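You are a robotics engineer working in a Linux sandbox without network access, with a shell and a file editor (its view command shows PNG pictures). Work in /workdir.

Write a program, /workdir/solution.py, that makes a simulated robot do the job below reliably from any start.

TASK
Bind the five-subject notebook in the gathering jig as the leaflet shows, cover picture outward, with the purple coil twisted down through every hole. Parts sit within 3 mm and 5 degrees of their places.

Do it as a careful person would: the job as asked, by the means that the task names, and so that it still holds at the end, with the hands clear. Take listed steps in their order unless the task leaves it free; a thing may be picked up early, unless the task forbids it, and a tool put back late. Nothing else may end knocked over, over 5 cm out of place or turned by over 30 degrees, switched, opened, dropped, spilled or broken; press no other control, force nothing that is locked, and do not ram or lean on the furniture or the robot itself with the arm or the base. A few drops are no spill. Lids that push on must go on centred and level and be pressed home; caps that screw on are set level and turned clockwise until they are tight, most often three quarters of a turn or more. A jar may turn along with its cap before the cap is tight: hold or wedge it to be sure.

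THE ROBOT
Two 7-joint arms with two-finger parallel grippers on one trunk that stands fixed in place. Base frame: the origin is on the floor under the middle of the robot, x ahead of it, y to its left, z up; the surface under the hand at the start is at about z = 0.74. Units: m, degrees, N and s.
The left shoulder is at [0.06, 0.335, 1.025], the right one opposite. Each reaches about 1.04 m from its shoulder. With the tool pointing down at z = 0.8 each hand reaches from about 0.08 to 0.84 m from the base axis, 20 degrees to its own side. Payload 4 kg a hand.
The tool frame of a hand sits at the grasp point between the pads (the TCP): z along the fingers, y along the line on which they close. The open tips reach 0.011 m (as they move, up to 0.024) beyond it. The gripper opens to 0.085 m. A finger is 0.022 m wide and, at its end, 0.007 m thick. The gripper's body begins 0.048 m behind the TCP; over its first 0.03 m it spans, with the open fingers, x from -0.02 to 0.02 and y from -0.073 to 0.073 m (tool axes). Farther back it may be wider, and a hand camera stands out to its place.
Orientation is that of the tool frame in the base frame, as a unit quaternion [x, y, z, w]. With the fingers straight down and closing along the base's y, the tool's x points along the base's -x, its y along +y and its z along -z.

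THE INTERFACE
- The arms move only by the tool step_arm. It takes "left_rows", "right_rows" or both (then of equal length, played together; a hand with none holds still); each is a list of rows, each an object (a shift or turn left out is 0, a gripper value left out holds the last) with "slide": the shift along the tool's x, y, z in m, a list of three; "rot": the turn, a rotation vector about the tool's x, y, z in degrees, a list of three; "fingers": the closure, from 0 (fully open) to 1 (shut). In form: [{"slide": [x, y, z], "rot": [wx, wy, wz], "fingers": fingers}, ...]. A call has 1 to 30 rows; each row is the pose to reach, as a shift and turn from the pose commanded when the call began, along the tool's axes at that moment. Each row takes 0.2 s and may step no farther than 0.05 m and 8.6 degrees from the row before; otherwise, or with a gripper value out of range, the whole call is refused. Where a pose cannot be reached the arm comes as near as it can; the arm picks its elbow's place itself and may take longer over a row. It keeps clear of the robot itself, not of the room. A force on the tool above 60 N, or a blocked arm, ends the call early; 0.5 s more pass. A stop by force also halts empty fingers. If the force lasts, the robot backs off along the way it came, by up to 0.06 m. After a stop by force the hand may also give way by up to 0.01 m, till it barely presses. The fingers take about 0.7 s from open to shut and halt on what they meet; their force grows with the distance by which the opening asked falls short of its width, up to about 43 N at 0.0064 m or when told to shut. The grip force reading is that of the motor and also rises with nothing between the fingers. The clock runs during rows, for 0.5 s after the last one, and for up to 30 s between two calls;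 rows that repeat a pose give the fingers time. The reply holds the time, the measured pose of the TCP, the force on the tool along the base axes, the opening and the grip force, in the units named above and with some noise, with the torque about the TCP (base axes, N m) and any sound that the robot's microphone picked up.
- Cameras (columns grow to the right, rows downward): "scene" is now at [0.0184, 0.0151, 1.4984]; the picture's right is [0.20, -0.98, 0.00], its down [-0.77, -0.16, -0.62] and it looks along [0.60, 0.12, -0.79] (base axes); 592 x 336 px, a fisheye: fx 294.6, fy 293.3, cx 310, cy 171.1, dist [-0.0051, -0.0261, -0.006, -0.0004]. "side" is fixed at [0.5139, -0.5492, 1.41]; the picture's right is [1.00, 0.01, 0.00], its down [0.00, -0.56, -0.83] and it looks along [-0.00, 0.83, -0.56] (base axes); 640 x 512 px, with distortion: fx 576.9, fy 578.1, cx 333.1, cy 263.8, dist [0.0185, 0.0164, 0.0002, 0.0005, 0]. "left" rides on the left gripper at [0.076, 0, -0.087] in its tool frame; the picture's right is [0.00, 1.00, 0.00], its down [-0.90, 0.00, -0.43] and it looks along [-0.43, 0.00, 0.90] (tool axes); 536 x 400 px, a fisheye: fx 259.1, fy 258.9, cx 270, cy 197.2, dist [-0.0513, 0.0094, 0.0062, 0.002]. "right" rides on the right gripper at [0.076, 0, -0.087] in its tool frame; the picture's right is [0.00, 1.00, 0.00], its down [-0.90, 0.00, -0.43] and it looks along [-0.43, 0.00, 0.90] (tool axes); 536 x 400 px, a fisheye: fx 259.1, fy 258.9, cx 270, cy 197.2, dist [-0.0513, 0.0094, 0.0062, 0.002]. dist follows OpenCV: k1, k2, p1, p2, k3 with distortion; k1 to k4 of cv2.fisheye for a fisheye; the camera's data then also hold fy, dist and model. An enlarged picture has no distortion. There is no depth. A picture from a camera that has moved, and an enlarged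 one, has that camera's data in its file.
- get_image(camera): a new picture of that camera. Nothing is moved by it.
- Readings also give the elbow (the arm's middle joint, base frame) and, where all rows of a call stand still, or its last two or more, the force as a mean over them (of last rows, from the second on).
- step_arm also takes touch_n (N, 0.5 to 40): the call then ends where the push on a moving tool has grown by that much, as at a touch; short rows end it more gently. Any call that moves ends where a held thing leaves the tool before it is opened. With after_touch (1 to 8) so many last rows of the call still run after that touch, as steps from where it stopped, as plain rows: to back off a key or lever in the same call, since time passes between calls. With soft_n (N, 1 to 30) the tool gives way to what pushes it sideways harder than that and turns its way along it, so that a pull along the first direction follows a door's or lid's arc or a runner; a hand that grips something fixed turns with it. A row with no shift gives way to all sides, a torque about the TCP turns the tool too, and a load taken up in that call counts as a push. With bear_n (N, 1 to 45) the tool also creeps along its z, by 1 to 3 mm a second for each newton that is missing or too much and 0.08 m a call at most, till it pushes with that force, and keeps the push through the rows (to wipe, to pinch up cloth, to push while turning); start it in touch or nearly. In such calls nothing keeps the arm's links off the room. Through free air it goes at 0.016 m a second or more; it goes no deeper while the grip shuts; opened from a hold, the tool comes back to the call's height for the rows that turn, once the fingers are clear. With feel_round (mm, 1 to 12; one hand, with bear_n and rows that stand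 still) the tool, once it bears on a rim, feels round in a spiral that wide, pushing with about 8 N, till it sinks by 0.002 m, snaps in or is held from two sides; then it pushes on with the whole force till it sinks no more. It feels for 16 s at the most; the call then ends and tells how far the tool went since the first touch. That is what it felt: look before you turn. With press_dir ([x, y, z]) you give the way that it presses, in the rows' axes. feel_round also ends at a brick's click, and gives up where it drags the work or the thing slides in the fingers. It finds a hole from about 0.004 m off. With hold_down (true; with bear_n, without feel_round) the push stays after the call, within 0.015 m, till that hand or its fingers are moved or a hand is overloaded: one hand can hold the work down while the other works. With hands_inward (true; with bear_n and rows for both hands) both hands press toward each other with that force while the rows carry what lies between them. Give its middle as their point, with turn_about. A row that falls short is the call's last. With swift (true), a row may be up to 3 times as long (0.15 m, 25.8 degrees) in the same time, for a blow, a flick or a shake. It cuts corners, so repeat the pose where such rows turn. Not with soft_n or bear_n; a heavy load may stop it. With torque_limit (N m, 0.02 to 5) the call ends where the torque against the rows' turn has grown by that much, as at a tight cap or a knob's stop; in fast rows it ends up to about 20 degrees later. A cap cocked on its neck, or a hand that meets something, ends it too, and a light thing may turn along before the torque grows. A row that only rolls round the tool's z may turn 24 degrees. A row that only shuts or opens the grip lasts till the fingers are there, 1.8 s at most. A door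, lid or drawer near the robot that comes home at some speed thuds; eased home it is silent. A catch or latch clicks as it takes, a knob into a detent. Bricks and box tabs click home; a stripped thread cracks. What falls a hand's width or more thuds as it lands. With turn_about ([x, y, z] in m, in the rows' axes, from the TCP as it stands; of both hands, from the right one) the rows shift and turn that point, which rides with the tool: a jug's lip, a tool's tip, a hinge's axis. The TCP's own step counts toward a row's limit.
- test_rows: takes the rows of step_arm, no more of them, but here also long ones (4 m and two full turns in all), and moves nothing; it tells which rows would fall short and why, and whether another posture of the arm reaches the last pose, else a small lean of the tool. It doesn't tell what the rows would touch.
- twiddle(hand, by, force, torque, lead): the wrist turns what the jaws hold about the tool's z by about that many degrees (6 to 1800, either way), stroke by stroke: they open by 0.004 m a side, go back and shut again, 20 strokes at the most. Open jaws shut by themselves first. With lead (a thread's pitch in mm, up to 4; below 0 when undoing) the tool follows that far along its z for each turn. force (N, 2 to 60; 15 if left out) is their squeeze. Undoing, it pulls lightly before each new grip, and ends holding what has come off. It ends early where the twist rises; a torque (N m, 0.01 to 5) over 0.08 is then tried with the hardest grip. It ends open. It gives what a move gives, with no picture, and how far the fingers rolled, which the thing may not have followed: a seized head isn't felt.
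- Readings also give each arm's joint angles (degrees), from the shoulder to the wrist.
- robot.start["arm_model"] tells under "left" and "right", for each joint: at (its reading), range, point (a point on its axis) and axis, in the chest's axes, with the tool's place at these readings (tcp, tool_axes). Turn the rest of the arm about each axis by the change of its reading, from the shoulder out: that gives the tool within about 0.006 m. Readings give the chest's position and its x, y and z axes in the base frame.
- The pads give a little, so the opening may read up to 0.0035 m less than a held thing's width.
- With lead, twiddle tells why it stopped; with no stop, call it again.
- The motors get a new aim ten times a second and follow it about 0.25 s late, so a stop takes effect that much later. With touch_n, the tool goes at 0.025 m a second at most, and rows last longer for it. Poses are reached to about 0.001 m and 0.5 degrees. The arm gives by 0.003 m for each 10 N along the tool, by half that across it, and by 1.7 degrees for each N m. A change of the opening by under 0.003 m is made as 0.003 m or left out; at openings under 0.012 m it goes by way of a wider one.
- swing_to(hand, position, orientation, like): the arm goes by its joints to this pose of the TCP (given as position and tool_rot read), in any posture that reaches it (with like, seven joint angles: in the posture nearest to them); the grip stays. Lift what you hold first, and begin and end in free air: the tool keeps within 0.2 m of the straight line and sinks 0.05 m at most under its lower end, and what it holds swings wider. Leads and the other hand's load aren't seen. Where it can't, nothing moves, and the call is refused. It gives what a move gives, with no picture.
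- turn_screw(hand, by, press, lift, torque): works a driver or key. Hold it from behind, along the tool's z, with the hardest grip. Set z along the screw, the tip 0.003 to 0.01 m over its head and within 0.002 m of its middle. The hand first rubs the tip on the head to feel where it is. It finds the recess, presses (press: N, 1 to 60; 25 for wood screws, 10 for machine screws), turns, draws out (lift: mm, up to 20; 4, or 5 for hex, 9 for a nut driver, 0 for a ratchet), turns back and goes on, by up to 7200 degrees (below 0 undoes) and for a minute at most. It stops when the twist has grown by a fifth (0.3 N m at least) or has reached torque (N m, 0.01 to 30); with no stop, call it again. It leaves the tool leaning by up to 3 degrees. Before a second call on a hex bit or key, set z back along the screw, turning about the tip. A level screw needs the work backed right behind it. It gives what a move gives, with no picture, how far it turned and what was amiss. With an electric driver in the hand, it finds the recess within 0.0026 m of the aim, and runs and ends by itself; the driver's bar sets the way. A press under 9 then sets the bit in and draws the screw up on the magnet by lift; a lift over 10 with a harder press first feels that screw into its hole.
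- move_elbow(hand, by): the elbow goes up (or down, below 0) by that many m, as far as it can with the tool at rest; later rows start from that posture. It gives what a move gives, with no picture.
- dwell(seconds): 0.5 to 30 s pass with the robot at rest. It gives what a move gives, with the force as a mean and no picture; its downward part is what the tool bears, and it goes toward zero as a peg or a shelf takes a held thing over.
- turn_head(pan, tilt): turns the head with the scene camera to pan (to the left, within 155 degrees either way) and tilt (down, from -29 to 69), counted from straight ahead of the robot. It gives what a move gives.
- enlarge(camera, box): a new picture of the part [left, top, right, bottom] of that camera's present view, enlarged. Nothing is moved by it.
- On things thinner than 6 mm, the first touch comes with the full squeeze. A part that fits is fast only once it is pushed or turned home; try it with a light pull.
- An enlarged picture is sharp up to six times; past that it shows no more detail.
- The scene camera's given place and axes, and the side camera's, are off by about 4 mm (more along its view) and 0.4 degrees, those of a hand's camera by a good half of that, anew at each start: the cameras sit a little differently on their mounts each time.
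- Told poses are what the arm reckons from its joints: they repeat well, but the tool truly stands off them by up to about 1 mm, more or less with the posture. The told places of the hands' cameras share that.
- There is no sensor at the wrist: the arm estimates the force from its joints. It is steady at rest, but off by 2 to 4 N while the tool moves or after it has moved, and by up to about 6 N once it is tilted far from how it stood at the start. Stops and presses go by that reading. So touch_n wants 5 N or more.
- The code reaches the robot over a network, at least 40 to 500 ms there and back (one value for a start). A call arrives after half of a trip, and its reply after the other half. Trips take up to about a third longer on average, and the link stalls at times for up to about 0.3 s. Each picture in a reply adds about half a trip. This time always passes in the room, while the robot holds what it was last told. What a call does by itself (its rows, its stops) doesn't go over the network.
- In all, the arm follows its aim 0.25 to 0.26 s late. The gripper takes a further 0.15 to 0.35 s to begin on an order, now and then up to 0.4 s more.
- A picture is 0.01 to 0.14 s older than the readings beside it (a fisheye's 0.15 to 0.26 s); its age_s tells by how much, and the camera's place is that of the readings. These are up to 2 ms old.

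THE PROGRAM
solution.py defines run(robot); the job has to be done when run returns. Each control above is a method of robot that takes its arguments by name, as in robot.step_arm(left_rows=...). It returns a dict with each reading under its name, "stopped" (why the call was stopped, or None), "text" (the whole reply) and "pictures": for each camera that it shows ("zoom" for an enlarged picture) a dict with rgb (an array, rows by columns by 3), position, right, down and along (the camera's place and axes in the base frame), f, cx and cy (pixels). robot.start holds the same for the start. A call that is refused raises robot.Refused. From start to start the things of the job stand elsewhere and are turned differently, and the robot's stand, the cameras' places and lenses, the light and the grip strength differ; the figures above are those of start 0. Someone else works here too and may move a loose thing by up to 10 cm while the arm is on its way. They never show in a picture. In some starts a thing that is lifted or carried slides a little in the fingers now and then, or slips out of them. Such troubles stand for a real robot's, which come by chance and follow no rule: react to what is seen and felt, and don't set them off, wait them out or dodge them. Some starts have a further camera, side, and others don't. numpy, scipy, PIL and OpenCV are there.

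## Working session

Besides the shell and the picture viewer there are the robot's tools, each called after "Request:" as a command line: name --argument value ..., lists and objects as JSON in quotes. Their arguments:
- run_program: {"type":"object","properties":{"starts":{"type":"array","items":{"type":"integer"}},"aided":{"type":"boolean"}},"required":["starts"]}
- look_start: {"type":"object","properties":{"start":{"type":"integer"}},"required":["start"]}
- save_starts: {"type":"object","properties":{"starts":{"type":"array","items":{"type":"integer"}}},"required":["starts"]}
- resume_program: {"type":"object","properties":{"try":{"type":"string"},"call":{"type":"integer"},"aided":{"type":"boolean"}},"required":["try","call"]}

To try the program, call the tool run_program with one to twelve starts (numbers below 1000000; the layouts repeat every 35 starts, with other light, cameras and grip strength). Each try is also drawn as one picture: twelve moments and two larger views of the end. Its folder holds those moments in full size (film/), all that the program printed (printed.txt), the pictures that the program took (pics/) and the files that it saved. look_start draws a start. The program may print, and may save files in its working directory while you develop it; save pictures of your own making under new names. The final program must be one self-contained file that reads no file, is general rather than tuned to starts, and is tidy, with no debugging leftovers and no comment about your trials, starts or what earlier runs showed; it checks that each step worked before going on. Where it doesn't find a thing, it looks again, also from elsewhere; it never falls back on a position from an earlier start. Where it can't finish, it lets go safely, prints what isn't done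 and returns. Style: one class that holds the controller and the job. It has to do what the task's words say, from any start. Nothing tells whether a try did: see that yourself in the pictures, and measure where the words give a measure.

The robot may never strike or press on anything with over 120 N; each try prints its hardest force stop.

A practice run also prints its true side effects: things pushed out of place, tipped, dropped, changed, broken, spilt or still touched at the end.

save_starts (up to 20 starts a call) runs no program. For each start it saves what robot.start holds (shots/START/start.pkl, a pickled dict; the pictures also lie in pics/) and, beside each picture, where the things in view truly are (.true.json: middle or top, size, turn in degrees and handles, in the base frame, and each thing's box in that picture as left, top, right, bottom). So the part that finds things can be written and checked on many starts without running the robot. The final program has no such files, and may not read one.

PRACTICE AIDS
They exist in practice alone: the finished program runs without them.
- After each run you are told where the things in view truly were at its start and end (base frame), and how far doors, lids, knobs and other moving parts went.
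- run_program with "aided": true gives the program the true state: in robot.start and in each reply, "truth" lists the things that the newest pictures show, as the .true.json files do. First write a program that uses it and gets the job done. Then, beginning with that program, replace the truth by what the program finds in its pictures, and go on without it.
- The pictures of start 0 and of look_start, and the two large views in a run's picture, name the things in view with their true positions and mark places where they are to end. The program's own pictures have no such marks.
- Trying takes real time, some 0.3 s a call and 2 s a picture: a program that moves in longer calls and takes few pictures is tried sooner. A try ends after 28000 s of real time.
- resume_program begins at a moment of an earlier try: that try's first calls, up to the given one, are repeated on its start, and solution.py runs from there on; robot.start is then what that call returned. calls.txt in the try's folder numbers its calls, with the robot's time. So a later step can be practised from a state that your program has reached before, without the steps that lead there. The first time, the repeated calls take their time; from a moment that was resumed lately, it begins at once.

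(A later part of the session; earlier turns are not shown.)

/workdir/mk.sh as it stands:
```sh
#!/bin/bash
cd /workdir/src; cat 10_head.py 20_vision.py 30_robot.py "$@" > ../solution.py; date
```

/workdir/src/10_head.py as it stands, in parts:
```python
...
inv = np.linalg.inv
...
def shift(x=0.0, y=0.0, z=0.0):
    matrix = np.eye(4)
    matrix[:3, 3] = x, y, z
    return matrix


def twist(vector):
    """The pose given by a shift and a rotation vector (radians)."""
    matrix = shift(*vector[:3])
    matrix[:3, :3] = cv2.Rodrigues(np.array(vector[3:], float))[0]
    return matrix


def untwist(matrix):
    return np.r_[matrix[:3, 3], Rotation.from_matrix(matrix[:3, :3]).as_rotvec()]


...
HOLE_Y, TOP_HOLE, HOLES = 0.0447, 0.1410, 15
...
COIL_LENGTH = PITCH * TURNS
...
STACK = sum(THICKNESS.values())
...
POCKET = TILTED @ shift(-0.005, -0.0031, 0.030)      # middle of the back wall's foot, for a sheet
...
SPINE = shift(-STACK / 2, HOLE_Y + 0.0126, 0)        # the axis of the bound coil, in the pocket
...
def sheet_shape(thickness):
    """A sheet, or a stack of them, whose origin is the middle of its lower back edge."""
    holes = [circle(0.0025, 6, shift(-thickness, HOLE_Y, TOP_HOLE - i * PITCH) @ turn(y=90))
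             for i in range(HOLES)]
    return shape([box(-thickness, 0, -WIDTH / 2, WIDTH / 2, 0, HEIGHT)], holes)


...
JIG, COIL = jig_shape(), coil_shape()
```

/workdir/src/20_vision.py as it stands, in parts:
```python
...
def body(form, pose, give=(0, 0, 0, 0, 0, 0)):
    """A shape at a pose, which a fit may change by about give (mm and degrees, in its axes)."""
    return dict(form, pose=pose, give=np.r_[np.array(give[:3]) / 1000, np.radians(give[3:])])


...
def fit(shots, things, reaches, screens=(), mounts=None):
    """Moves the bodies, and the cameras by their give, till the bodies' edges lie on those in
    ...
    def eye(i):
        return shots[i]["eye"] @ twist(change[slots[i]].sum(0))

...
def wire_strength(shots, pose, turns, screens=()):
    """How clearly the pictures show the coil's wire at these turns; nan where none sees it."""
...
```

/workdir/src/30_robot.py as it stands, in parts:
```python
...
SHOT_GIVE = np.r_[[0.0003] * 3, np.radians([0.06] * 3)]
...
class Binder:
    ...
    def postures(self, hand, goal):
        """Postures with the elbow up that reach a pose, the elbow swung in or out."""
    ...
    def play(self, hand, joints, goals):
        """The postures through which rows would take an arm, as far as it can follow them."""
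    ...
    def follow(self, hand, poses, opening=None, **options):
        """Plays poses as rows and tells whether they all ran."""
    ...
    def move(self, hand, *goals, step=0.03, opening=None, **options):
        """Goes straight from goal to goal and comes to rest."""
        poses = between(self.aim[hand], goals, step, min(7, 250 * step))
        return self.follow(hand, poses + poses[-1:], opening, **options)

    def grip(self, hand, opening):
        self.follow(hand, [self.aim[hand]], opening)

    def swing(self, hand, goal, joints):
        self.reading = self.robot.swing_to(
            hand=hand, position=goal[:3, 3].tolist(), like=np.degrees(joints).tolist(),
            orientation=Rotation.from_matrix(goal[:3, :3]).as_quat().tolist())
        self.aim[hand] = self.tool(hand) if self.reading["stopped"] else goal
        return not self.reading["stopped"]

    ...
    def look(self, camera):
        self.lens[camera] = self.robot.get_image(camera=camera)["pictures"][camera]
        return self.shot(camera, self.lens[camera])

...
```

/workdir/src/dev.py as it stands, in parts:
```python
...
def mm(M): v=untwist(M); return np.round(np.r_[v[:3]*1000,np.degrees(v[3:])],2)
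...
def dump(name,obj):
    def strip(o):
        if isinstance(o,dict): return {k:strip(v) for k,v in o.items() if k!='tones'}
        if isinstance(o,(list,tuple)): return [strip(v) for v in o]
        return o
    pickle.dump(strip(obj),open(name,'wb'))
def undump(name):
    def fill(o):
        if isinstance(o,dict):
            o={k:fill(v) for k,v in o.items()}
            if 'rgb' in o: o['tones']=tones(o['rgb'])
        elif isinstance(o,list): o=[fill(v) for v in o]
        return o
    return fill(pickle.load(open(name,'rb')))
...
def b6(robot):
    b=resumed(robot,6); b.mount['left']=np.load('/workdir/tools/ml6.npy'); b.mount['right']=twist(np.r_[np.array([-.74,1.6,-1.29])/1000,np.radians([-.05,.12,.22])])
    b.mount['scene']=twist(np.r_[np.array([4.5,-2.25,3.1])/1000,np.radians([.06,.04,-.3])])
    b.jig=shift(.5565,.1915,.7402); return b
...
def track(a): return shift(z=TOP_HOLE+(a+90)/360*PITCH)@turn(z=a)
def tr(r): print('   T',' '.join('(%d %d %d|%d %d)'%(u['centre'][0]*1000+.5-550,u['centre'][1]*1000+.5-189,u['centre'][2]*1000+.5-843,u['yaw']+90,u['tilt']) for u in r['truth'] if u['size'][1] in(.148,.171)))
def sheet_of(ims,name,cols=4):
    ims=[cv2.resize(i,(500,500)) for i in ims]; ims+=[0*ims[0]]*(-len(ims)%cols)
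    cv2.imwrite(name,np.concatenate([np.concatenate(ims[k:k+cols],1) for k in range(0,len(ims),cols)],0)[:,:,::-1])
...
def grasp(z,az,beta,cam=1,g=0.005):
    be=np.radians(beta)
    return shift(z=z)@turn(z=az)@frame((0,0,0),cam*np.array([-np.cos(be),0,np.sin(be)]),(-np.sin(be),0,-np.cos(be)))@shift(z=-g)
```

View /workdir/v/a.png

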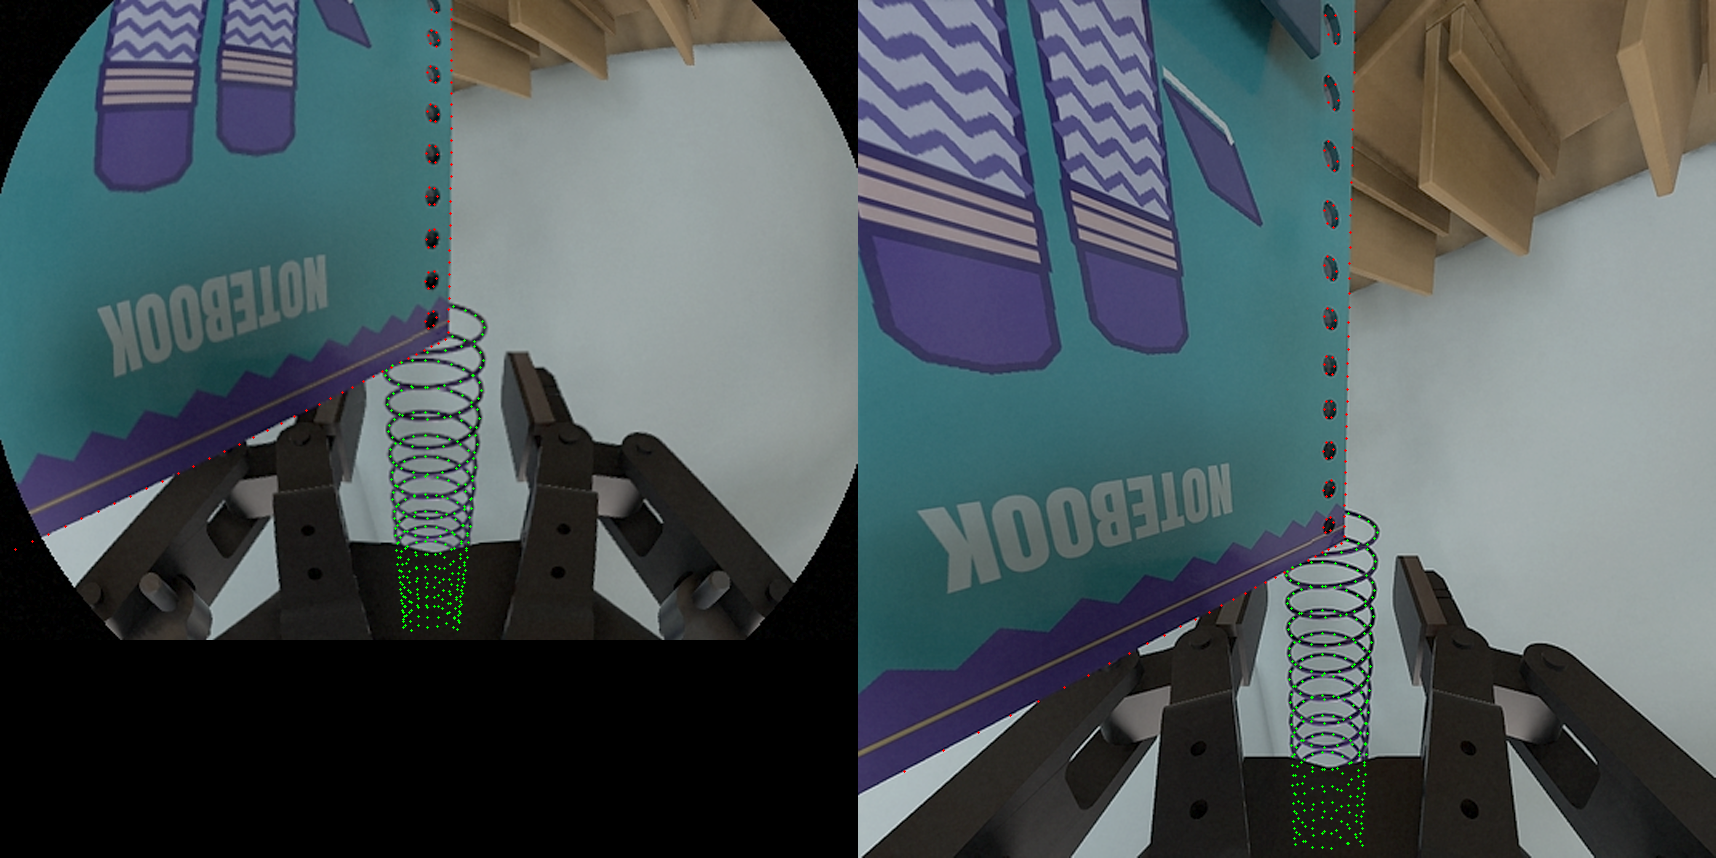

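```bash
cd /workdir; cat > src/x11.py <<'E'
COVER=sheet_shape(.0018); REST=sheet_shape(STACK-.0025); COVER_AT=inv(SPINE)@shift(-STACK+.0018)
class T:
  def __init__(s,robot):
    s.b=b6(robot); s.robot=robot; s.SL=s.b.jig@POCKET@SPINE; s.SR=shift(.5575,.1925,.7398)@POCKET@SPINE; s.dev=np.eye(4); s.ims=[]
  def gauge(s,tag='',ref=False):
    b=s.b; sh=b.look('right'); sh['give']=SHOT_GIVE*.1
    cover=body(COVER,s.SR@COVER_AT,(2,2,2,1,1,1)); coil=body(COIL,s.SR@s.dev@track(s.a),(3,3,3,2,2,.05))
    scr=[body(REST,s.SR@inv(SPINE)),body(JIG,s.SR@inv(POCKET@SPINE))]
    fit([sh],[cover,coil],[3,2,1.2,.8,.6],screens=scr)
    if ref: s.SR=cover['pose']@inv(COVER_AT)
    s.dev=inv(s.SR)@coil['pose']@inv(track(s.a))
    zt=track(s.a)[2,3]; M=shift(z=(zt+TOP_HOLE)/2); K=shift(0,HOLE_Y,TOP_HOLE)
    tt=np.arange(-1.5,2,.01); w=wire_strength([sh],coil['pose'],tt,scr+[cover]); c=np.cumsum(np.nan_to_num(.1-w)); best=tt[c>=c.max()-1e-6]
    print(tag,s.a,'coil',mm(inv(M)@s.dev@M)[:5],'%.2f'%coil['support'],'cover',mm(inv(s.SR@COVER_AT@K)@cover['pose']@K),'%.2f'%cover['support'],'tip %d..%d'%(best[0]*360,best[-1]*360),b.reading['left_contact_force'])
    tr(s.robot.last) if hasattr(s.robot,'last') else tr(b.reading) if 0 else None
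    s.ims.append(sh['rgb'][:330,130:460]); s.sh=sh
  def sweep(s,by,bias):
    b=s.b; H=inv(b.aim['left'])@s.SL@s.dev@track(s.a); e=untwist(inv(bias)@s.dev); n=int(abs(by)/6)+1
    b.follow('left',[s.SL@bias@twist(e*max(0,1-(i+1)/3))@track(s.a-by*min(1,(i+1)/n))@inv(H) for i in range(n+1)])
    s.a-=by; s.dev=bias
  def top(s): return track(s.a)[2,3]+COIL_LENGTH
  def back(s,az0,az1,beta,z):
    b=s.b; b.follow('left',[s.SL@grasp(z,x,beta) for x in np.r_[np.linspace(az0,az1,int(abs(az0-az1)/8)+2),az1]])
def run(robot):
    t=T(robot); b=t.b; d=undump('/workdir/runs/018_start6/d.pkl'); b.aim=d['aim']; t.a=-46
    t.gauge('ref',True); print(mm(inv(t.SL)@t.SR))
    b.move('right',t.SR@grasp(.172,-125,82,-1,.008),opening=.036); t.gauge('centred')
    b.grip('right',.027); t.gauge('both'); b.grip('left',.05); t.gauge('right')
    b.move('left',b.aim['left']@shift(z=-.06))
    G=t.SL@grasp(t.top()-.028,-130,30); PRE=G@shift(z=-.07)
    q=[q for q in b.postures('left',PRE) if b.play('left',q,[G,t.SL@grasp(.28,-190,30),t.SL@grasp(.28,-250,30)])][0]; print(np.degrees(q).round())
    b.swing('left',PRE,q); b.move('left',G,opening=.045)
    for k in range(12):
        b.grip('left',.027); b.grip('right',.036); t.gauge('start')
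        B=shift(0,.0003,.0008*np.clip((-100-t.a)/100,0,1)+.0003)
        for _ in range(2): t.sweep(60,B); t.gauge('  seg')
        tr(robot.get_image(camera='scene'))
        b.grip('right',.027); b.grip('left',.042); t.back(-250,-130,30,t.top()-.028)
    sheet_of(t.ims[3::3],'o.png',4); dump('d.pkl',dict(a=t.a,aim=b.aim,SR=t.SR,dev=t.dev))
E
./mk.sh dev.py x11.py
```

```text
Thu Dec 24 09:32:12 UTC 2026
```

Request:
resume_program --try "018_start6" --call 173 --aided true

```text
start 6: the program crashed; ended at 419 s after 1 calls; force stops 0; side effects: nb coil is still touched; picture: runs/019_start6/film.png
truly, at the start (base frame, m): back board middle [0.565, -0.041, 0.829], turned -82.0 degrees; punched section middle [0.619, 0.389, 0.829], turned -81.0 degrees; punched section middle [0.688, -0.024, 0.829], turned -82.0 degrees; punched section middle [0.497, 0.369, 0.829], turned -81.0 degrees; punched section middle [0.504, -0.05, 0.829], turned -82.0 degrees; punched section middle [0.627, -0.032, 0.829], turned -82.0 degrees; front cover middle [0.559, 0.379, 0.829], turned -81.0 degrees; short binding coil middle [0.422, 0.357, 0.837], turned -81.0 degrees; collating rack middle [0.518, 0.372, 0.78], turned -81.0 degrees; sample board middle [0.463, -0.178, 0.755], turned -90.0 degrees; collating rack middle [0.586, -0.038, 0.77], turned -82.0 degrees; sample board middle [0.463, -0.26, 0.755], turned -90.0 degrees; sample board middle [0.619, -0.178, 0.755], turned -91.0 degrees; drying rack middle [0.541, -0.26, 0.747], turned -90.0 degrees; sample board middle [0.619, -0.26, 0.755], turned -89.0 degrees; sample board middle [0.463, -0.342, 0.755], turned -91.0 degrees
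truly, at the end (base frame, m): back board middle [0.57, 0.19, 0.843], turned -90.0 degrees; punched section middle [0.568, 0.19, 0.843], turned -90.0 degrees; punched section middle [0.566, 0.19, 0.844], turned -90.0 degrees; punched section middle [0.563, 0.19, 0.844], turned -90.0 degrees; punched section middle [0.561, 0.19, 0.845], turned -90.0 degrees; punched section middle [0.559, 0.19, 0.845], turned -90.0 degrees; front cover middle [0.556, 0.189, 0.845], turned -90.0 degrees; short binding coil middle [0.59, 0.247, 0.995], turned -134.0 degrees; collating rack middle [0.518, 0.372, 0.78], turned -81.0 degrees; leaflet middle [0.854, 0.163, 0.873], turned -97.0 degrees; collating rack middle [0.586, -0.038, 0.77], turned -82.0 degrees
ref -46 coil [ 0.14  0.47  0.28  0.32 -0.33] 0.58 cover [ 0.  0.  0.  0. -0. -0.] 0.97 tip -79..115 [-0.3, 1.9, 0.0]
Traceback (most recent call last):
  File "solution.py", line 639, in run
    t.gauge('ref',True); print(mm(inv(t.SL)@t.SR))
    ~~~~~~~^^^^^^^^^^^^
  File "solution.py", line 628, in gauge
    tr(s.robot.last) if hasattr(s.robot,'last') else tr(b.reading) if 0 else None
    ~~^^^^^^^^^^^^^^
  File "solution.py", line 597, in tr
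    def tr(r): print('   T',' '.join('(%d %d %d|%d %d)'%(u['centre'][0]*1000+.5-550,u['centre'][1]*1000+.5-189,u['centre'][2]*1000+.5-843,u['yaw']+90,u['tilt']) for u in r['truth'] if u['size'][1] in(.148,.171)))
                                                                                                                                                                          ~^^^^^^^^^
TypeError: 'function' object is not subscriptable
```

```bash
cd /workdir; sed -i '/hasattr/d' src/x11.py; ./mk.sh dev.py x11.py
```

```text
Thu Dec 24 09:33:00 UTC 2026
```

Request:
resume_program --try "018_start6" --call 173 --aided true

```text
start 6: the program ran to its end; ended at 672 s after 142 calls; force stops 0; side effects: nb coil is still touched; picture: runs/020_start6/film.png
truly, at the start (base frame, m): back board middle [0.565, -0.041, 0.829], turned -82.0 degrees; punched section middle [0.619, 0.389, 0.829], turned -81.0 degrees; punched section middle [0.688, -0.024, 0.829], turned -82.0 degrees; punched section middle [0.497, 0.369, 0.829], turned -81.0 degrees; punched section middle [0.504, -0.05, 0.829], turned -82.0 degrees; punched section middle [0.627, -0.032, 0.829], turned -82.0 degrees; front cover middle [0.559, 0.379, 0.829], turned -81.0 degrees; short binding coil middle [0.422, 0.357, 0.837], turned -81.0 degrees; collating rack middle [0.518, 0.372, 0.78], turned -81.0 degrees; sample board middle [0.463, -0.178, 0.755], turned -90.0 degrees; collating rack middle [0.586, -0.038, 0.77], turned -82.0 degrees; sample board middle [0.463, -0.26, 0.755], turned -90.0 degrees; sample board middle [0.619, -0.178, 0.755], turned -91.0 degrees; drying rack middle [0.541, -0.26, 0.747], turned -90.0 degrees; sample board middle [0.619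, -0.26, 0.755], turned -89.0 degrees; sample board middle [0.463, -0.342, 0.755], turned -91.0 degrees
truly, at the end (base frame, m): back board middle [0.57, 0.191, 0.843], turned -90.0 degrees; punched section middle [0.568, 0.19, 0.843], turned -90.0 degrees; punched section middle [0.566, 0.19, 0.844], turned -90.0 degrees; punched section middle [0.563, 0.189, 0.844], turned -90.0 degrees; punched section middle [0.561, 0.189, 0.845], turned -90.0 degrees; punched section middle [0.558, 0.19, 0.845], turned -90.0 degrees; front cover middle [0.556, 0.191, 0.845], turned -90.0 degrees; short binding coil middle [0.584, 0.246, 0.957], turned -128.0 degrees; collating rack middle [0.518, 0.372, 0.78], turned -81.0 degrees; leaflet middle [0.854, 0.163, 0.873], turned -97.0 degrees; collating rack middle [0.586, -0.038, 0.77], turned -82.0 degrees
 -0.09  0.    0.17] 0.97 tip -3..-3 [0.5, 0.0, -1.5]
  seg -946 coil [ 0.93 -0.77  1.37  0.51 -0.45] 0.65 cover [-0.58  1.83 -0.26 -0.09 -0.05  0.07] 0.98 tip 0..32 [0.6, 0.8, -0.7]
  seg -1006 coil [-1.17 -0.61  0.55  0.73  0.24] 0.66 cover [-0.55  1.58 -0.25 -0.05  0.08  0.22] 0.95 tip -197..-197 [0.4, 0.6, -0.6]
   T (20 2 0|0 80) (18 1 0|0 80) (16 1 1|0 80) (13 0 1|0 80) (11 0 2|0 80) (8 1 2|0 80) (6 2 2|0 80) (36 57 127|79 89)
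start -1006 coil [-1.24 -0.23  0.32  0.18 -0.05] 0.67 cover [-0.04  1.16 -0.16 -0.04  0.03  0.08] 0.95 tip 0..0 [0.0, -0.6, 1.4]
  seg -1066 coil [ 0.2  -1.1   0.92  0.27  0.1 ] 0.65 cover [-0.1   1.08 -0.26 -0.01  0.02  0.04] 0.96 tip -140..64 [2.1, -0.6, -0.5]
  seg -1126 coil [ 0.26 -0.84  0.33  0.52 -0.28] 0.65 cover [-0.21  1.14 -0.14  0.03  0.04  0.13] 0.96 tip -86..-86 [2.1, 1.2, 0.2]
   T (20 2 0|0 80) (18 1 0|0 80) (16 0 1|0 80) (13 0 1|0 80) (11 0 2|0 80) (8 1 2|0 80) (6 2 2|0 80) (36 57 124|-40 82)
start -1126 coil [-0.57 -0.33 -0.17  0.29 -0.35] 0.67 cover [-0.06  1.38 -0.27 -0.07  0.06  0.12] 0.97 tip -86..-86 [2.1, -1.9, 2.1]
  seg -1186 coil [ 0.31 -0.23  1.15  0.55 -0.22] 0.65 cover [-0.1   1.63 -0.15 -0.12  0.09  0.12] 0.96 tip -21..183 [0.4, -0.8, 0.7]
  seg -1246 coil [ 0.03 -0.97  0.01  0.63  0.01] 0.66 cover [-0.24  1.56 -0.19 -0.09  0.13  0.24] 0.97 tip -3..-3 [1.4, 1.5, -1.1]
   T (20 2 0|0 80) (18 1 0|0 80) (16 0 1|0 80) (13 0 1|0 80) (11 0 2|0 80) (8 1 2|0 80) (6 2 2|0 80) (35 57 121|200 99)
start -1246 coil [-0.9  -0.21 -0.07  0.14 -0.24] 0.71 cover [-0.12  1.6  -0.2  -0.05  0.05  0.1 ] 0.96 tip -3..-3 [1.9, 1.3, 0.4]
  seg -1306 coil [ 0.35 -0.75  1.28  0.2  -0.19] 0.69 cover [-0.27  1.64 -0.07 -0.06  0.12  0.16] 0.96 tip 0..36 [0.5, -0.1, 0.9]
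  seg -1366 coil [-0.05 -0.33  0.05  0.86 -0.06] 0.69 cover [-0.11  1.41 -0.14 -0.01 -0.01  0.12] 0.96 tip -205..-205 [1.9, -0.1, 1.3]
   T (20 2 0|0 80) (18 1 0|0 80) (16 0 1|0 80) (13 0 1|0 80) (11 0 2|0 80) (8 1 2|0 80) (6 2 2|0 80) (34 57 117|80 89)
start -1366 coil [-0.62  0.86 -0.22  0.48 -0.31] 0.72 cover [-0.1   1.35 -0.15 -0.04  0.03  0.13] 0.97 tip 0..0 [0.8, -1.5, -0.1]
  seg -1426 coil [ 0.02 -0.66  1.33  0.45 -0.04] 0.69 cover [-0.08  1.49 -0.12 -0.11  0.08  0.09] 0.96 tip -147..-147 [1.8, 1.8, 0.2]
  seg -1486 coil [-0.59 -0.26  0.01  0.8   0.3 ] 0.71 cover [-0.25  1.29 -0.1  -0.03  0.14  0.21] 0.96 tip -82..-82 [-0.4, -0.2, 0.0]
   T (20 2 0|0 80) (18 1 0|0 80) (16 1 1|0 80) (13 0 1|0 80) (11 0 2|0 80) (8 1 2|0 80) (6 2 2|0 80) (34 57 114|-38 81)
```

```bash
cd /workdir; cat runs/020_start6/printed.txt | cut -c1-170 | head -42; sed -n '180,206p' runs/020_start6/calls.txt
```

```text
ref -46 coil [ 0.12  0.46  0.27  0.31 -0.34] 0.59 cover [-0. -0.  0.  0.  0.  0.] 0.97 tip -79..115 [-0.3, 1.9, 0.0]
[ 1.7   2.47 -0.29  0.04  0.44  0.05]
centred -46 coil [-0.07  0.56  0.03  0.3  -0.31] 0.58 cover [-0.27  0.12 -0.24  0.08 -0.08 -0.05] 0.98 tip -79..115 [-0.3, 1.7, 0.1]
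both -46 coil [ 0.33  0.22  0.05  0.2  -0.44] 0.58 cover [-0.26  0.   -0.23  0.12 -0.12 -0.03] 0.98 tip -82..118 [0.0, 2.1, -0.1]
right -46 coil [ 0.34  0.29  0.14  0.2  -0.43] 0.58 cover [-0.32  0.12 -0.16  0.09 -0.12 -0.  ] 0.98 tip -82..118 [-0.3, 2.1, 0.0]
[ 31.  30.  10.  57.  19.  92. -69.]
start -46 coil [ 0.43  0.35 -0.33 -0.01 -0.57] 0.58 cover [-0.15  0.26 -0.24 -0.05 -0.07  0.01] 0.96 tip -82..118 [0.9, -0.2, 1.0]
  seg -106 coil [ 0.46 -0.87  0.28  0.51 -0.06] 0.57 cover [-0.46  0.1  -0.25  0.06 -0.11  0.03] 0.99 tip -21..183 [0.2, 0.0, 0.6]
  seg -166 coil [-0.37 -0.71 -0.3   0.54 -0.08] 0.57 cover [-0.27  0.18 -0.27  0.03 -0.04 -0.03] 0.98 tip -3..-3 [0.7, 0.7, 0.5]
   T (20 1 0|0 80) (18 0 0|0 80) (16 0 1|0 80) (13 0 1|0 80) (11 0 2|0 80) (9 1 2|0 80) (6 1 2|0 80) (40 57 149|196 100)
start -166 coil [-0.59 -0.41 -0.24  0.31 -0.33] 0.58 cover [-0.34  0.25 -0.22  0.08 -0.15 -0.  ] 0.98 tip -3..-3 [0.2, -0.3, -1.3]
  seg -226 coil [ 0.66  0.21  1.1   0.72 -0.14] 0.59 cover [-0.29  1.04 -0.07  0.04 -0.08  0.1 ] 0.98 tip -7..-7 [0.6, -0.4, -0.4]
  seg -286 coil [-0.31 -0.89 -0.48  0.51  0.15] 0.59 cover [-0.15  1.21 -0.12 -0.07  0.08  0.13] 0.97 tip -197..3 [0.4, -2.4, -0.6]
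   T (20 2 0|0 80) (18 0 0|0 80) (16 0 1|0 80) (13 0 1|0 80) (11 0 2|0 80) (9 0 2|0 80) (6 1 2|0 80) (40 56 145|76 88)
start -286 coil [-0.78 -0.98 -0.54 -0.05 -0.15] 0.59 cover [ 0.02  0.99  0.04 -0.04 -0.04  0.1 ] 0.97 tip -194..0 [-1.0, -1.0, 1.4]
  seg -346 coil [ 1.87 -0.88  1.24  0.45 -0.4 ] 0.58 cover [-0.1   1.49  0.03 -0.06 -0.05 -0.01] 0.97 tip -147..72 [1.3, -0.6, -0.2]
  seg -406 coil [ 0.99  0.05  0.19  0.85 -0.17] 0.59 cover [-0.1   1.61 -0.04 -0.05  0.02  0.11] 0.98 tip -82..126 [0.6, -1.2, -0.7]
   T (20 2 0|0 80) (18 1 0|0 80) (16 1 1|0 80) (13 0 1|0 80) (11 0 2|0 80) (8 1 2|0 80) (6 2 2|0 80) (40 57 142|-42 82)
start -406 coil [-0.65  1.31 -0.31  0.62 -0.33] 0.59 cover [-0.    1.43  0.01 -0.07  0.07  0.09] 0.97 tip -75..115 [1.7, 0.4, -0.2]
  seg -466 coil [ 0.82 -1.33  1.08  0.35 -0.07] 0.59 cover [-0.07  1.45  0.   -0.06  0.    0.1 ] 0.97 tip -25..-25 [-1.2, 0.1, 0.1]
  seg -526 coil [-0.01 -0.61  0.09  0.47 -0.09] 0.60 cover [-0.24  1.2  -0.02  0.02  0.01  0.13] 0.96 tip -3..-3 [0.9, 1.9, -0.3]
   T (20 1 0|0 80) (18 1 0|0 80) (16 0 1|0 80) (13 0 1|0 80) (11 0 2|0 80) (8 1 2|0 80) (6 2 2|0 80) (38 58 139|197 100)
start -526 coil [-0.29  0.02 -0.35  0.1  -0.28] 0.61 cover [-0.16  1.86 -0.16 -0.09  0.    0.1 ] 0.96 tip -3..-3 [1.5, -0.4, 0.3]
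  seg -586 coil [ 0.33 -0.03  1.29  0.75  0.03] 0.61 cover [-0.33  1.63 -0.08 -0.05  0.05  0.15] 0.96 tip -7..-7 [0.2, -2.1, 2.1]
  seg -646 coil [-0.86 -0.81  0.24  0.45  0.36] 0.61 cover [-0.65  1.21 -0.1   0.07 -0.1   0.16] 0.96 tip -208..-208 [0.8, -0.5, -0.2]
   T (20 2 0|0 80) (18 1 0|0 80) (16 0 1|0 80) (13 0 1|0 80) (11 0 2|0 80) (8 0 2|0 80) (6 2 2|0 80) (38 57 137|78 88)
start -646 coil [-1.77 -0.55 -0.14 -0.04  0.13] 0.63 cover [-0.28  1.31 -0.24 -0.06 -0.02  0.1 ] 0.95 tip -197..-197 [0.8, -0.4, 0.3]
  seg -706 coil [ 1.09 -0.83  1.54  0.38 -0.31] 0.61 cover [-0.34  1.43 -0.13  0.02  0.04  0.11] 0.96 tip -154..-154 [-0.7, -0.2, 0.4]
  seg -766 coil [-0.96  0.18 -0.08  0.89  0.06] 0.62 cover [-0.15  1.8  -0.22 -0.15  0.13  0.15] 0.98 tip -79..-79 [0.2, -0.1, -1.3]
   T (20 2 0|0 80) (18 1 0|0 80) (16 1 1|0 80) (13 0 1|0 80) (11 0 2|0 80) (8 1 2|0 80) (6 2 2|0 80) (37 57 133|-41 82)
start -766 coil [-0.82  0.12 -0.54  0.38 -0.36] 0.62 cover [-0.21  1.89 -0.25 -0.14  0.1   0.2 ] 0.96 tip -75..118 [-0.7, -0.5, 0.2]
  seg -826 coil [ 1.63 -0.81  1.47  0.43 -0.4 ] 0.63 cover [-0.35  1.74 -0.23 -0.05 -0.02  0.16] 0.97 tip -39..-39 [0.5, -0.4, -1.1]
  seg -886 coil [-0.15  0.13  0.49  0.8  -0.09] 0.64 cover [-0.27  1.77 -0.19 -0.07  0.02  0.21] 0.96 tip -3..-3 [-0.4, -1.0, 2.6]
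   T (20 2 0|0 80) (18 1 0|0 80) (16 1 1|0 80) (13 0 1|0 80) (11 0 2|0 80) (9 1 2|0 80) (6 2 2|0 80) (37 57 131|198 100)
start -886 coil [-0.57  0.66 -0.06  0.31 -0.38] 0.64 cover [-0.21  1.8  -0.23 -0.09  0.    0.17] 0.97 tip -3..-3 [0.5, 0.0, -1.5]
  seg -946 coil [ 0.93 -0.77  1.37  0.51 -0.45] 0.65 cover [-0.58  1.83 -0.26 -0.09 -0.05  0.07] 0.98 tip 0..32 [0.6, 0.8, -0.7]
  seg -1006 coil [-1.17 -0.61  0.55  0.73  0.24] 0.66 cover [-0.55  1.58 -0.25 -0.05  0.08  0.22] 0.95 tip -197..-197 [0.4, 0.6, -0.6]
   T (20 2 0|0 80) (18 1 0|0 80) (16 1 1|0 80) (13 0 1|0 80) (11 0 2|0 80) (8 1 2|0 80) (6 2 2|0 80) (36 57 127|79 89)
start -1006 coil [-1.24 -0.23  0.32  0.18 -0.05] 0.67 cover [-0.04  1.16 -0.16 -0.04  0.03  0.08] 0.95 tip 0..0 [0.0, -0.6, 1.4]
  seg -1066 coil [ 0.2  -1.1   0.92  0.27  0.1 ] 0.65 cover [-0.1   1.08 -0.26 -0.01  0.02  0.04] 0.96 tip -140..64 [2.1, -0.6, -0.5]
  seg -1126 coil [ 0.26 -0.84  0.33  0.52 -0.28] 0.65 cover [-0.21  1.14 -0.14  0.03  0.04  0.13] 0.96 tip -86..-86 [2.1, 1.2, 0.2]
   T (20 2 0|0 80) (18 1 0|0 80) (16 0 1|0 80) (13 0 1|0 80) (11 0 2|0 80) (8 1 2|0 80) (6 2 2|0 80) (36 57 124|-40 82)
180 425.9 s get_image
181 427.6 s step_arm
182 432.7 s swing_to
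183 434.4 s step_arm
184 435.9 s step_arm
185 437.4 s step_arm
186 437.9 s get_image
187 441.4 s step_arm
188 441.8 s get_image
189 445.4 s step_arm
190 445.7 s get_image
191 446.4 s get_image
192 448.1 s step_arm
193 449.6 s step_arm
194 454.1 s step_arm
195 455.8 s step_arm
196 457.3 s step_arm
197 457.7 s get_image
198 461.3 s step_arm
199 461.7 s get_image
200 465.2 s step_arm
201 465.6 s get_image
202 466.2 s get_image
203 467.9 s step_arm
204 469.5 s step_arm
205 474.0 s step_arm
206 475.5 s step_arm
```

View /workdir/runs/020_start6/o.png

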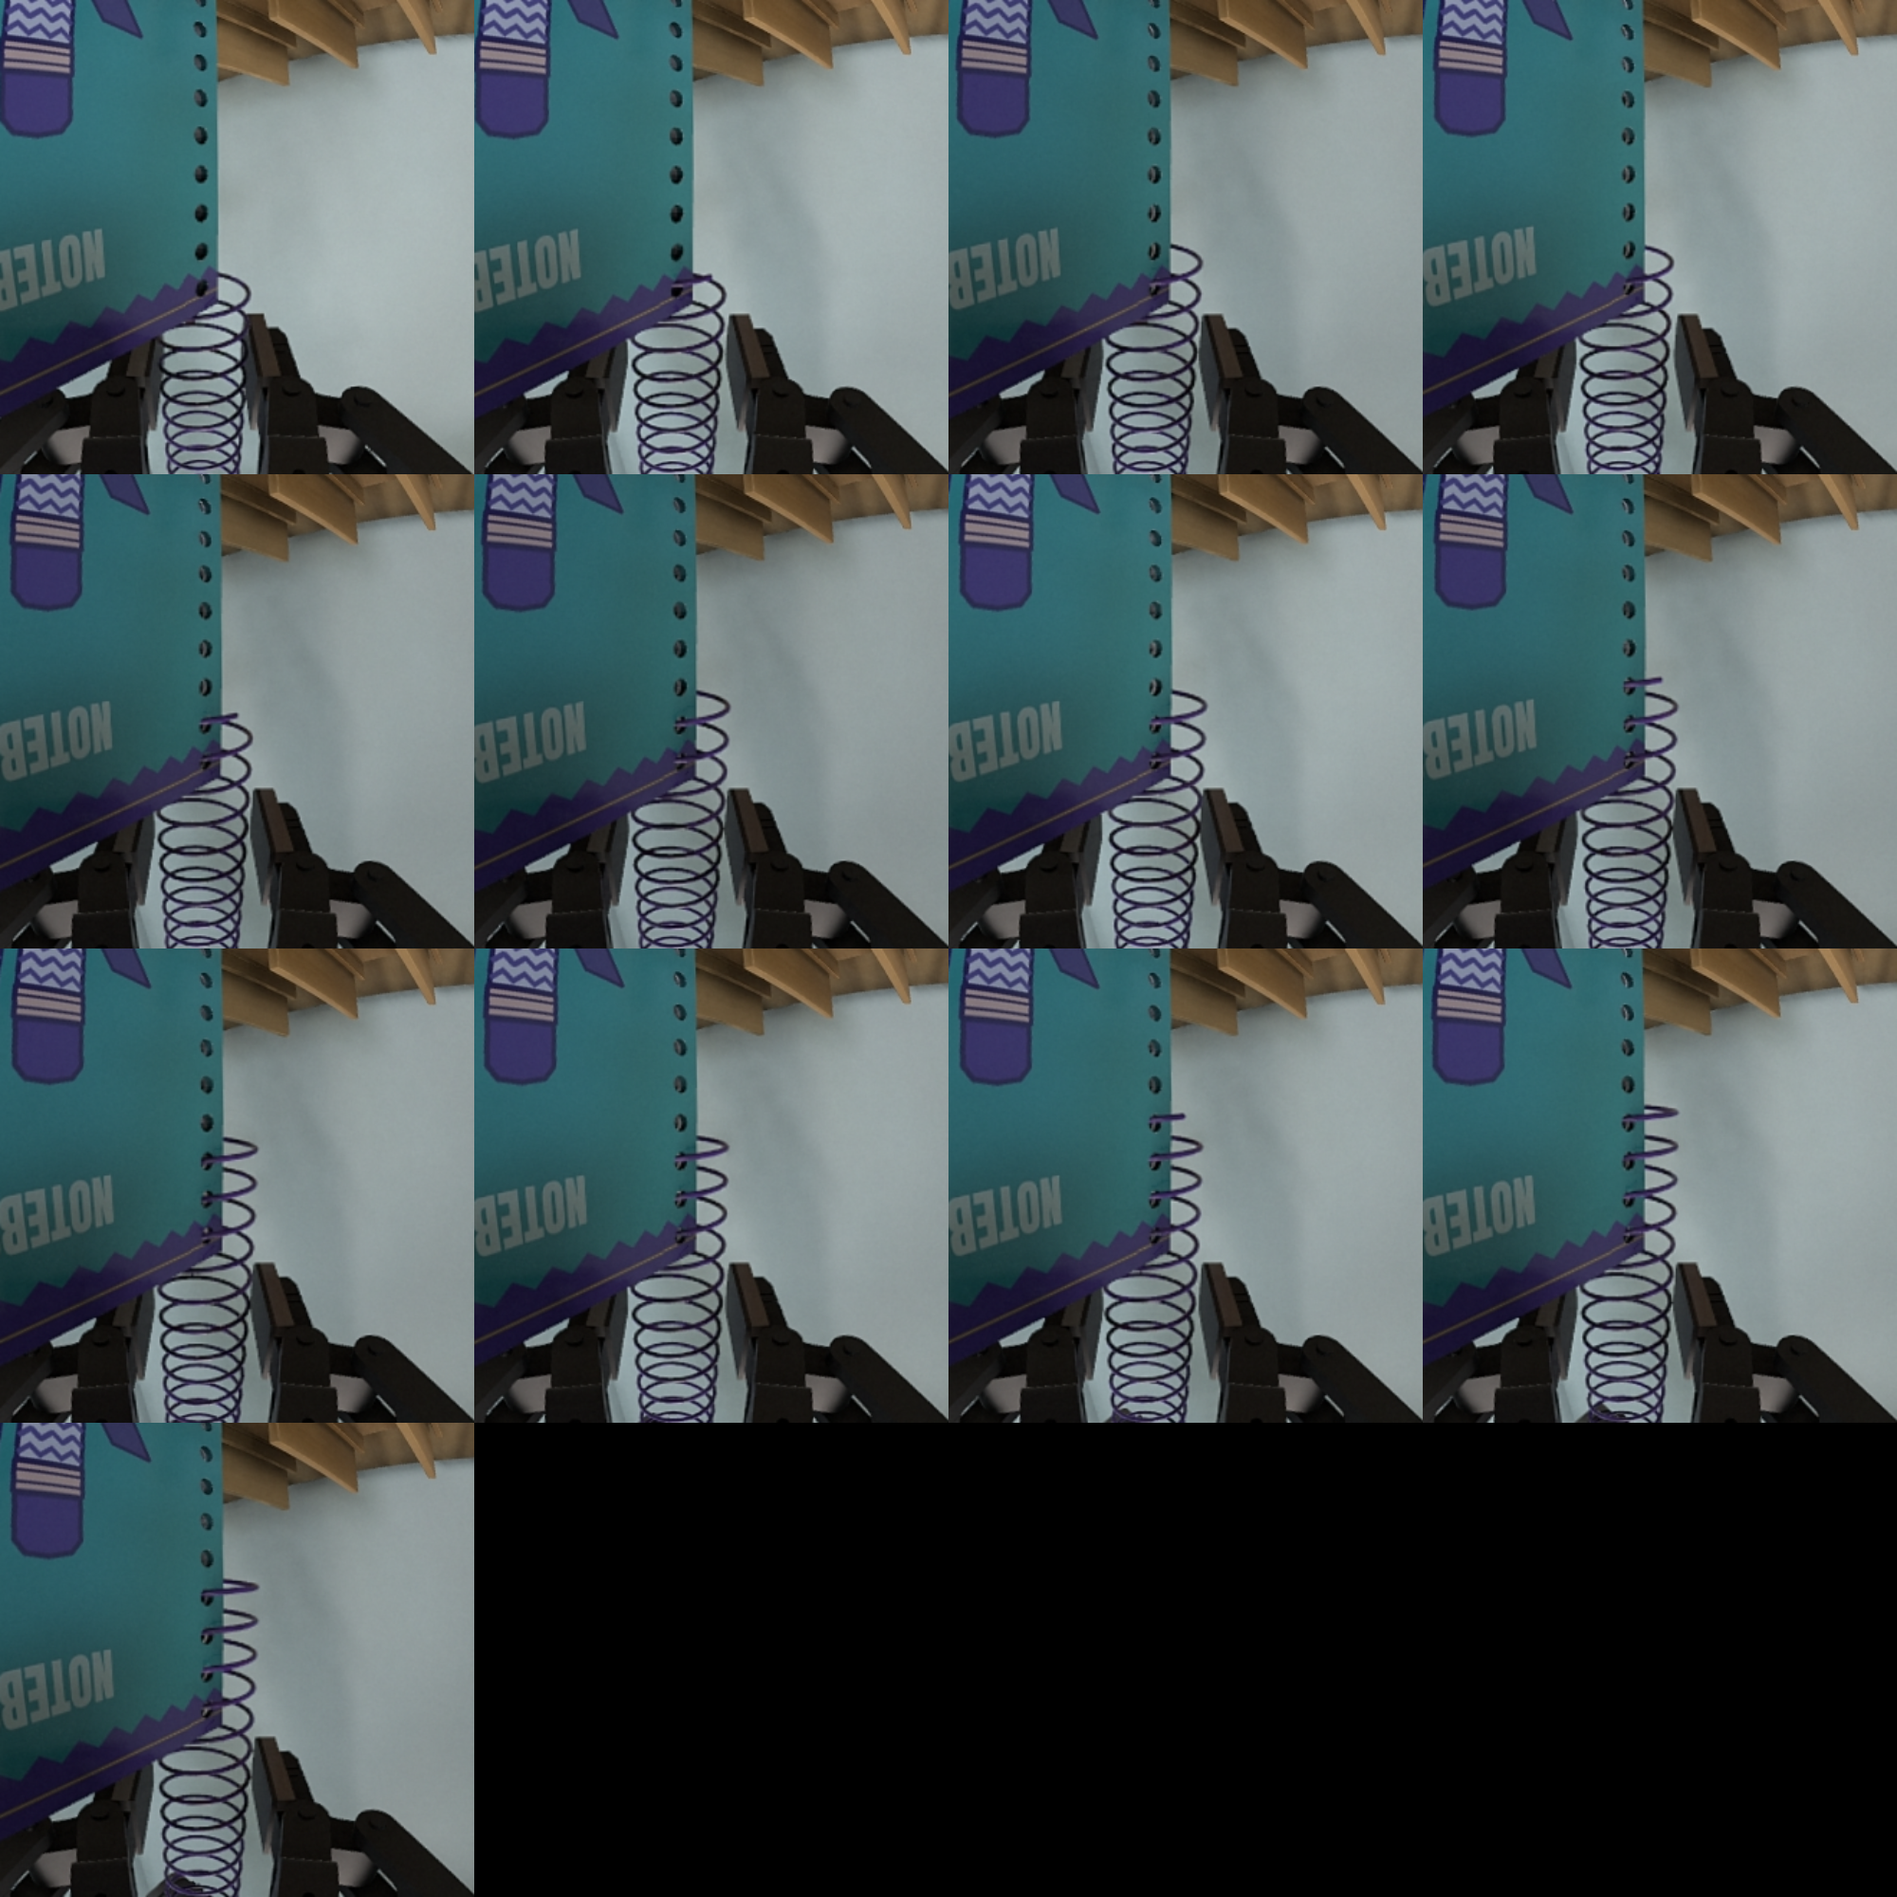

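```bash
cd /workdir; cat > solution.py <<'E'
import time
def run(robot):
    t=time.time(); print(time.strftime('%X'))
    robot.dwell(seconds=30); print('dwell',time.time()-t); t=time.time()
    for c in('left','scene','right'): robot.get_image(camera=c); print(c,time.time()-t); t=time.time()
    robot.enlarge(camera='scene',box=[200,100,300,200]); print('zoom',time.time()-t); t=time.time()
    robot.step_arm(left_rows=[dict(rot=[0,0,-2*i]) for i in range(30)]); print('rows',time.time()-t); t=time.time()
    robot.step_arm(left_rows=[dict(fingers=.6)]); print('grip',time.time()-t); t=time.time()
    print(time.strftime('%X'))
E
nproc
```

```text
2
```

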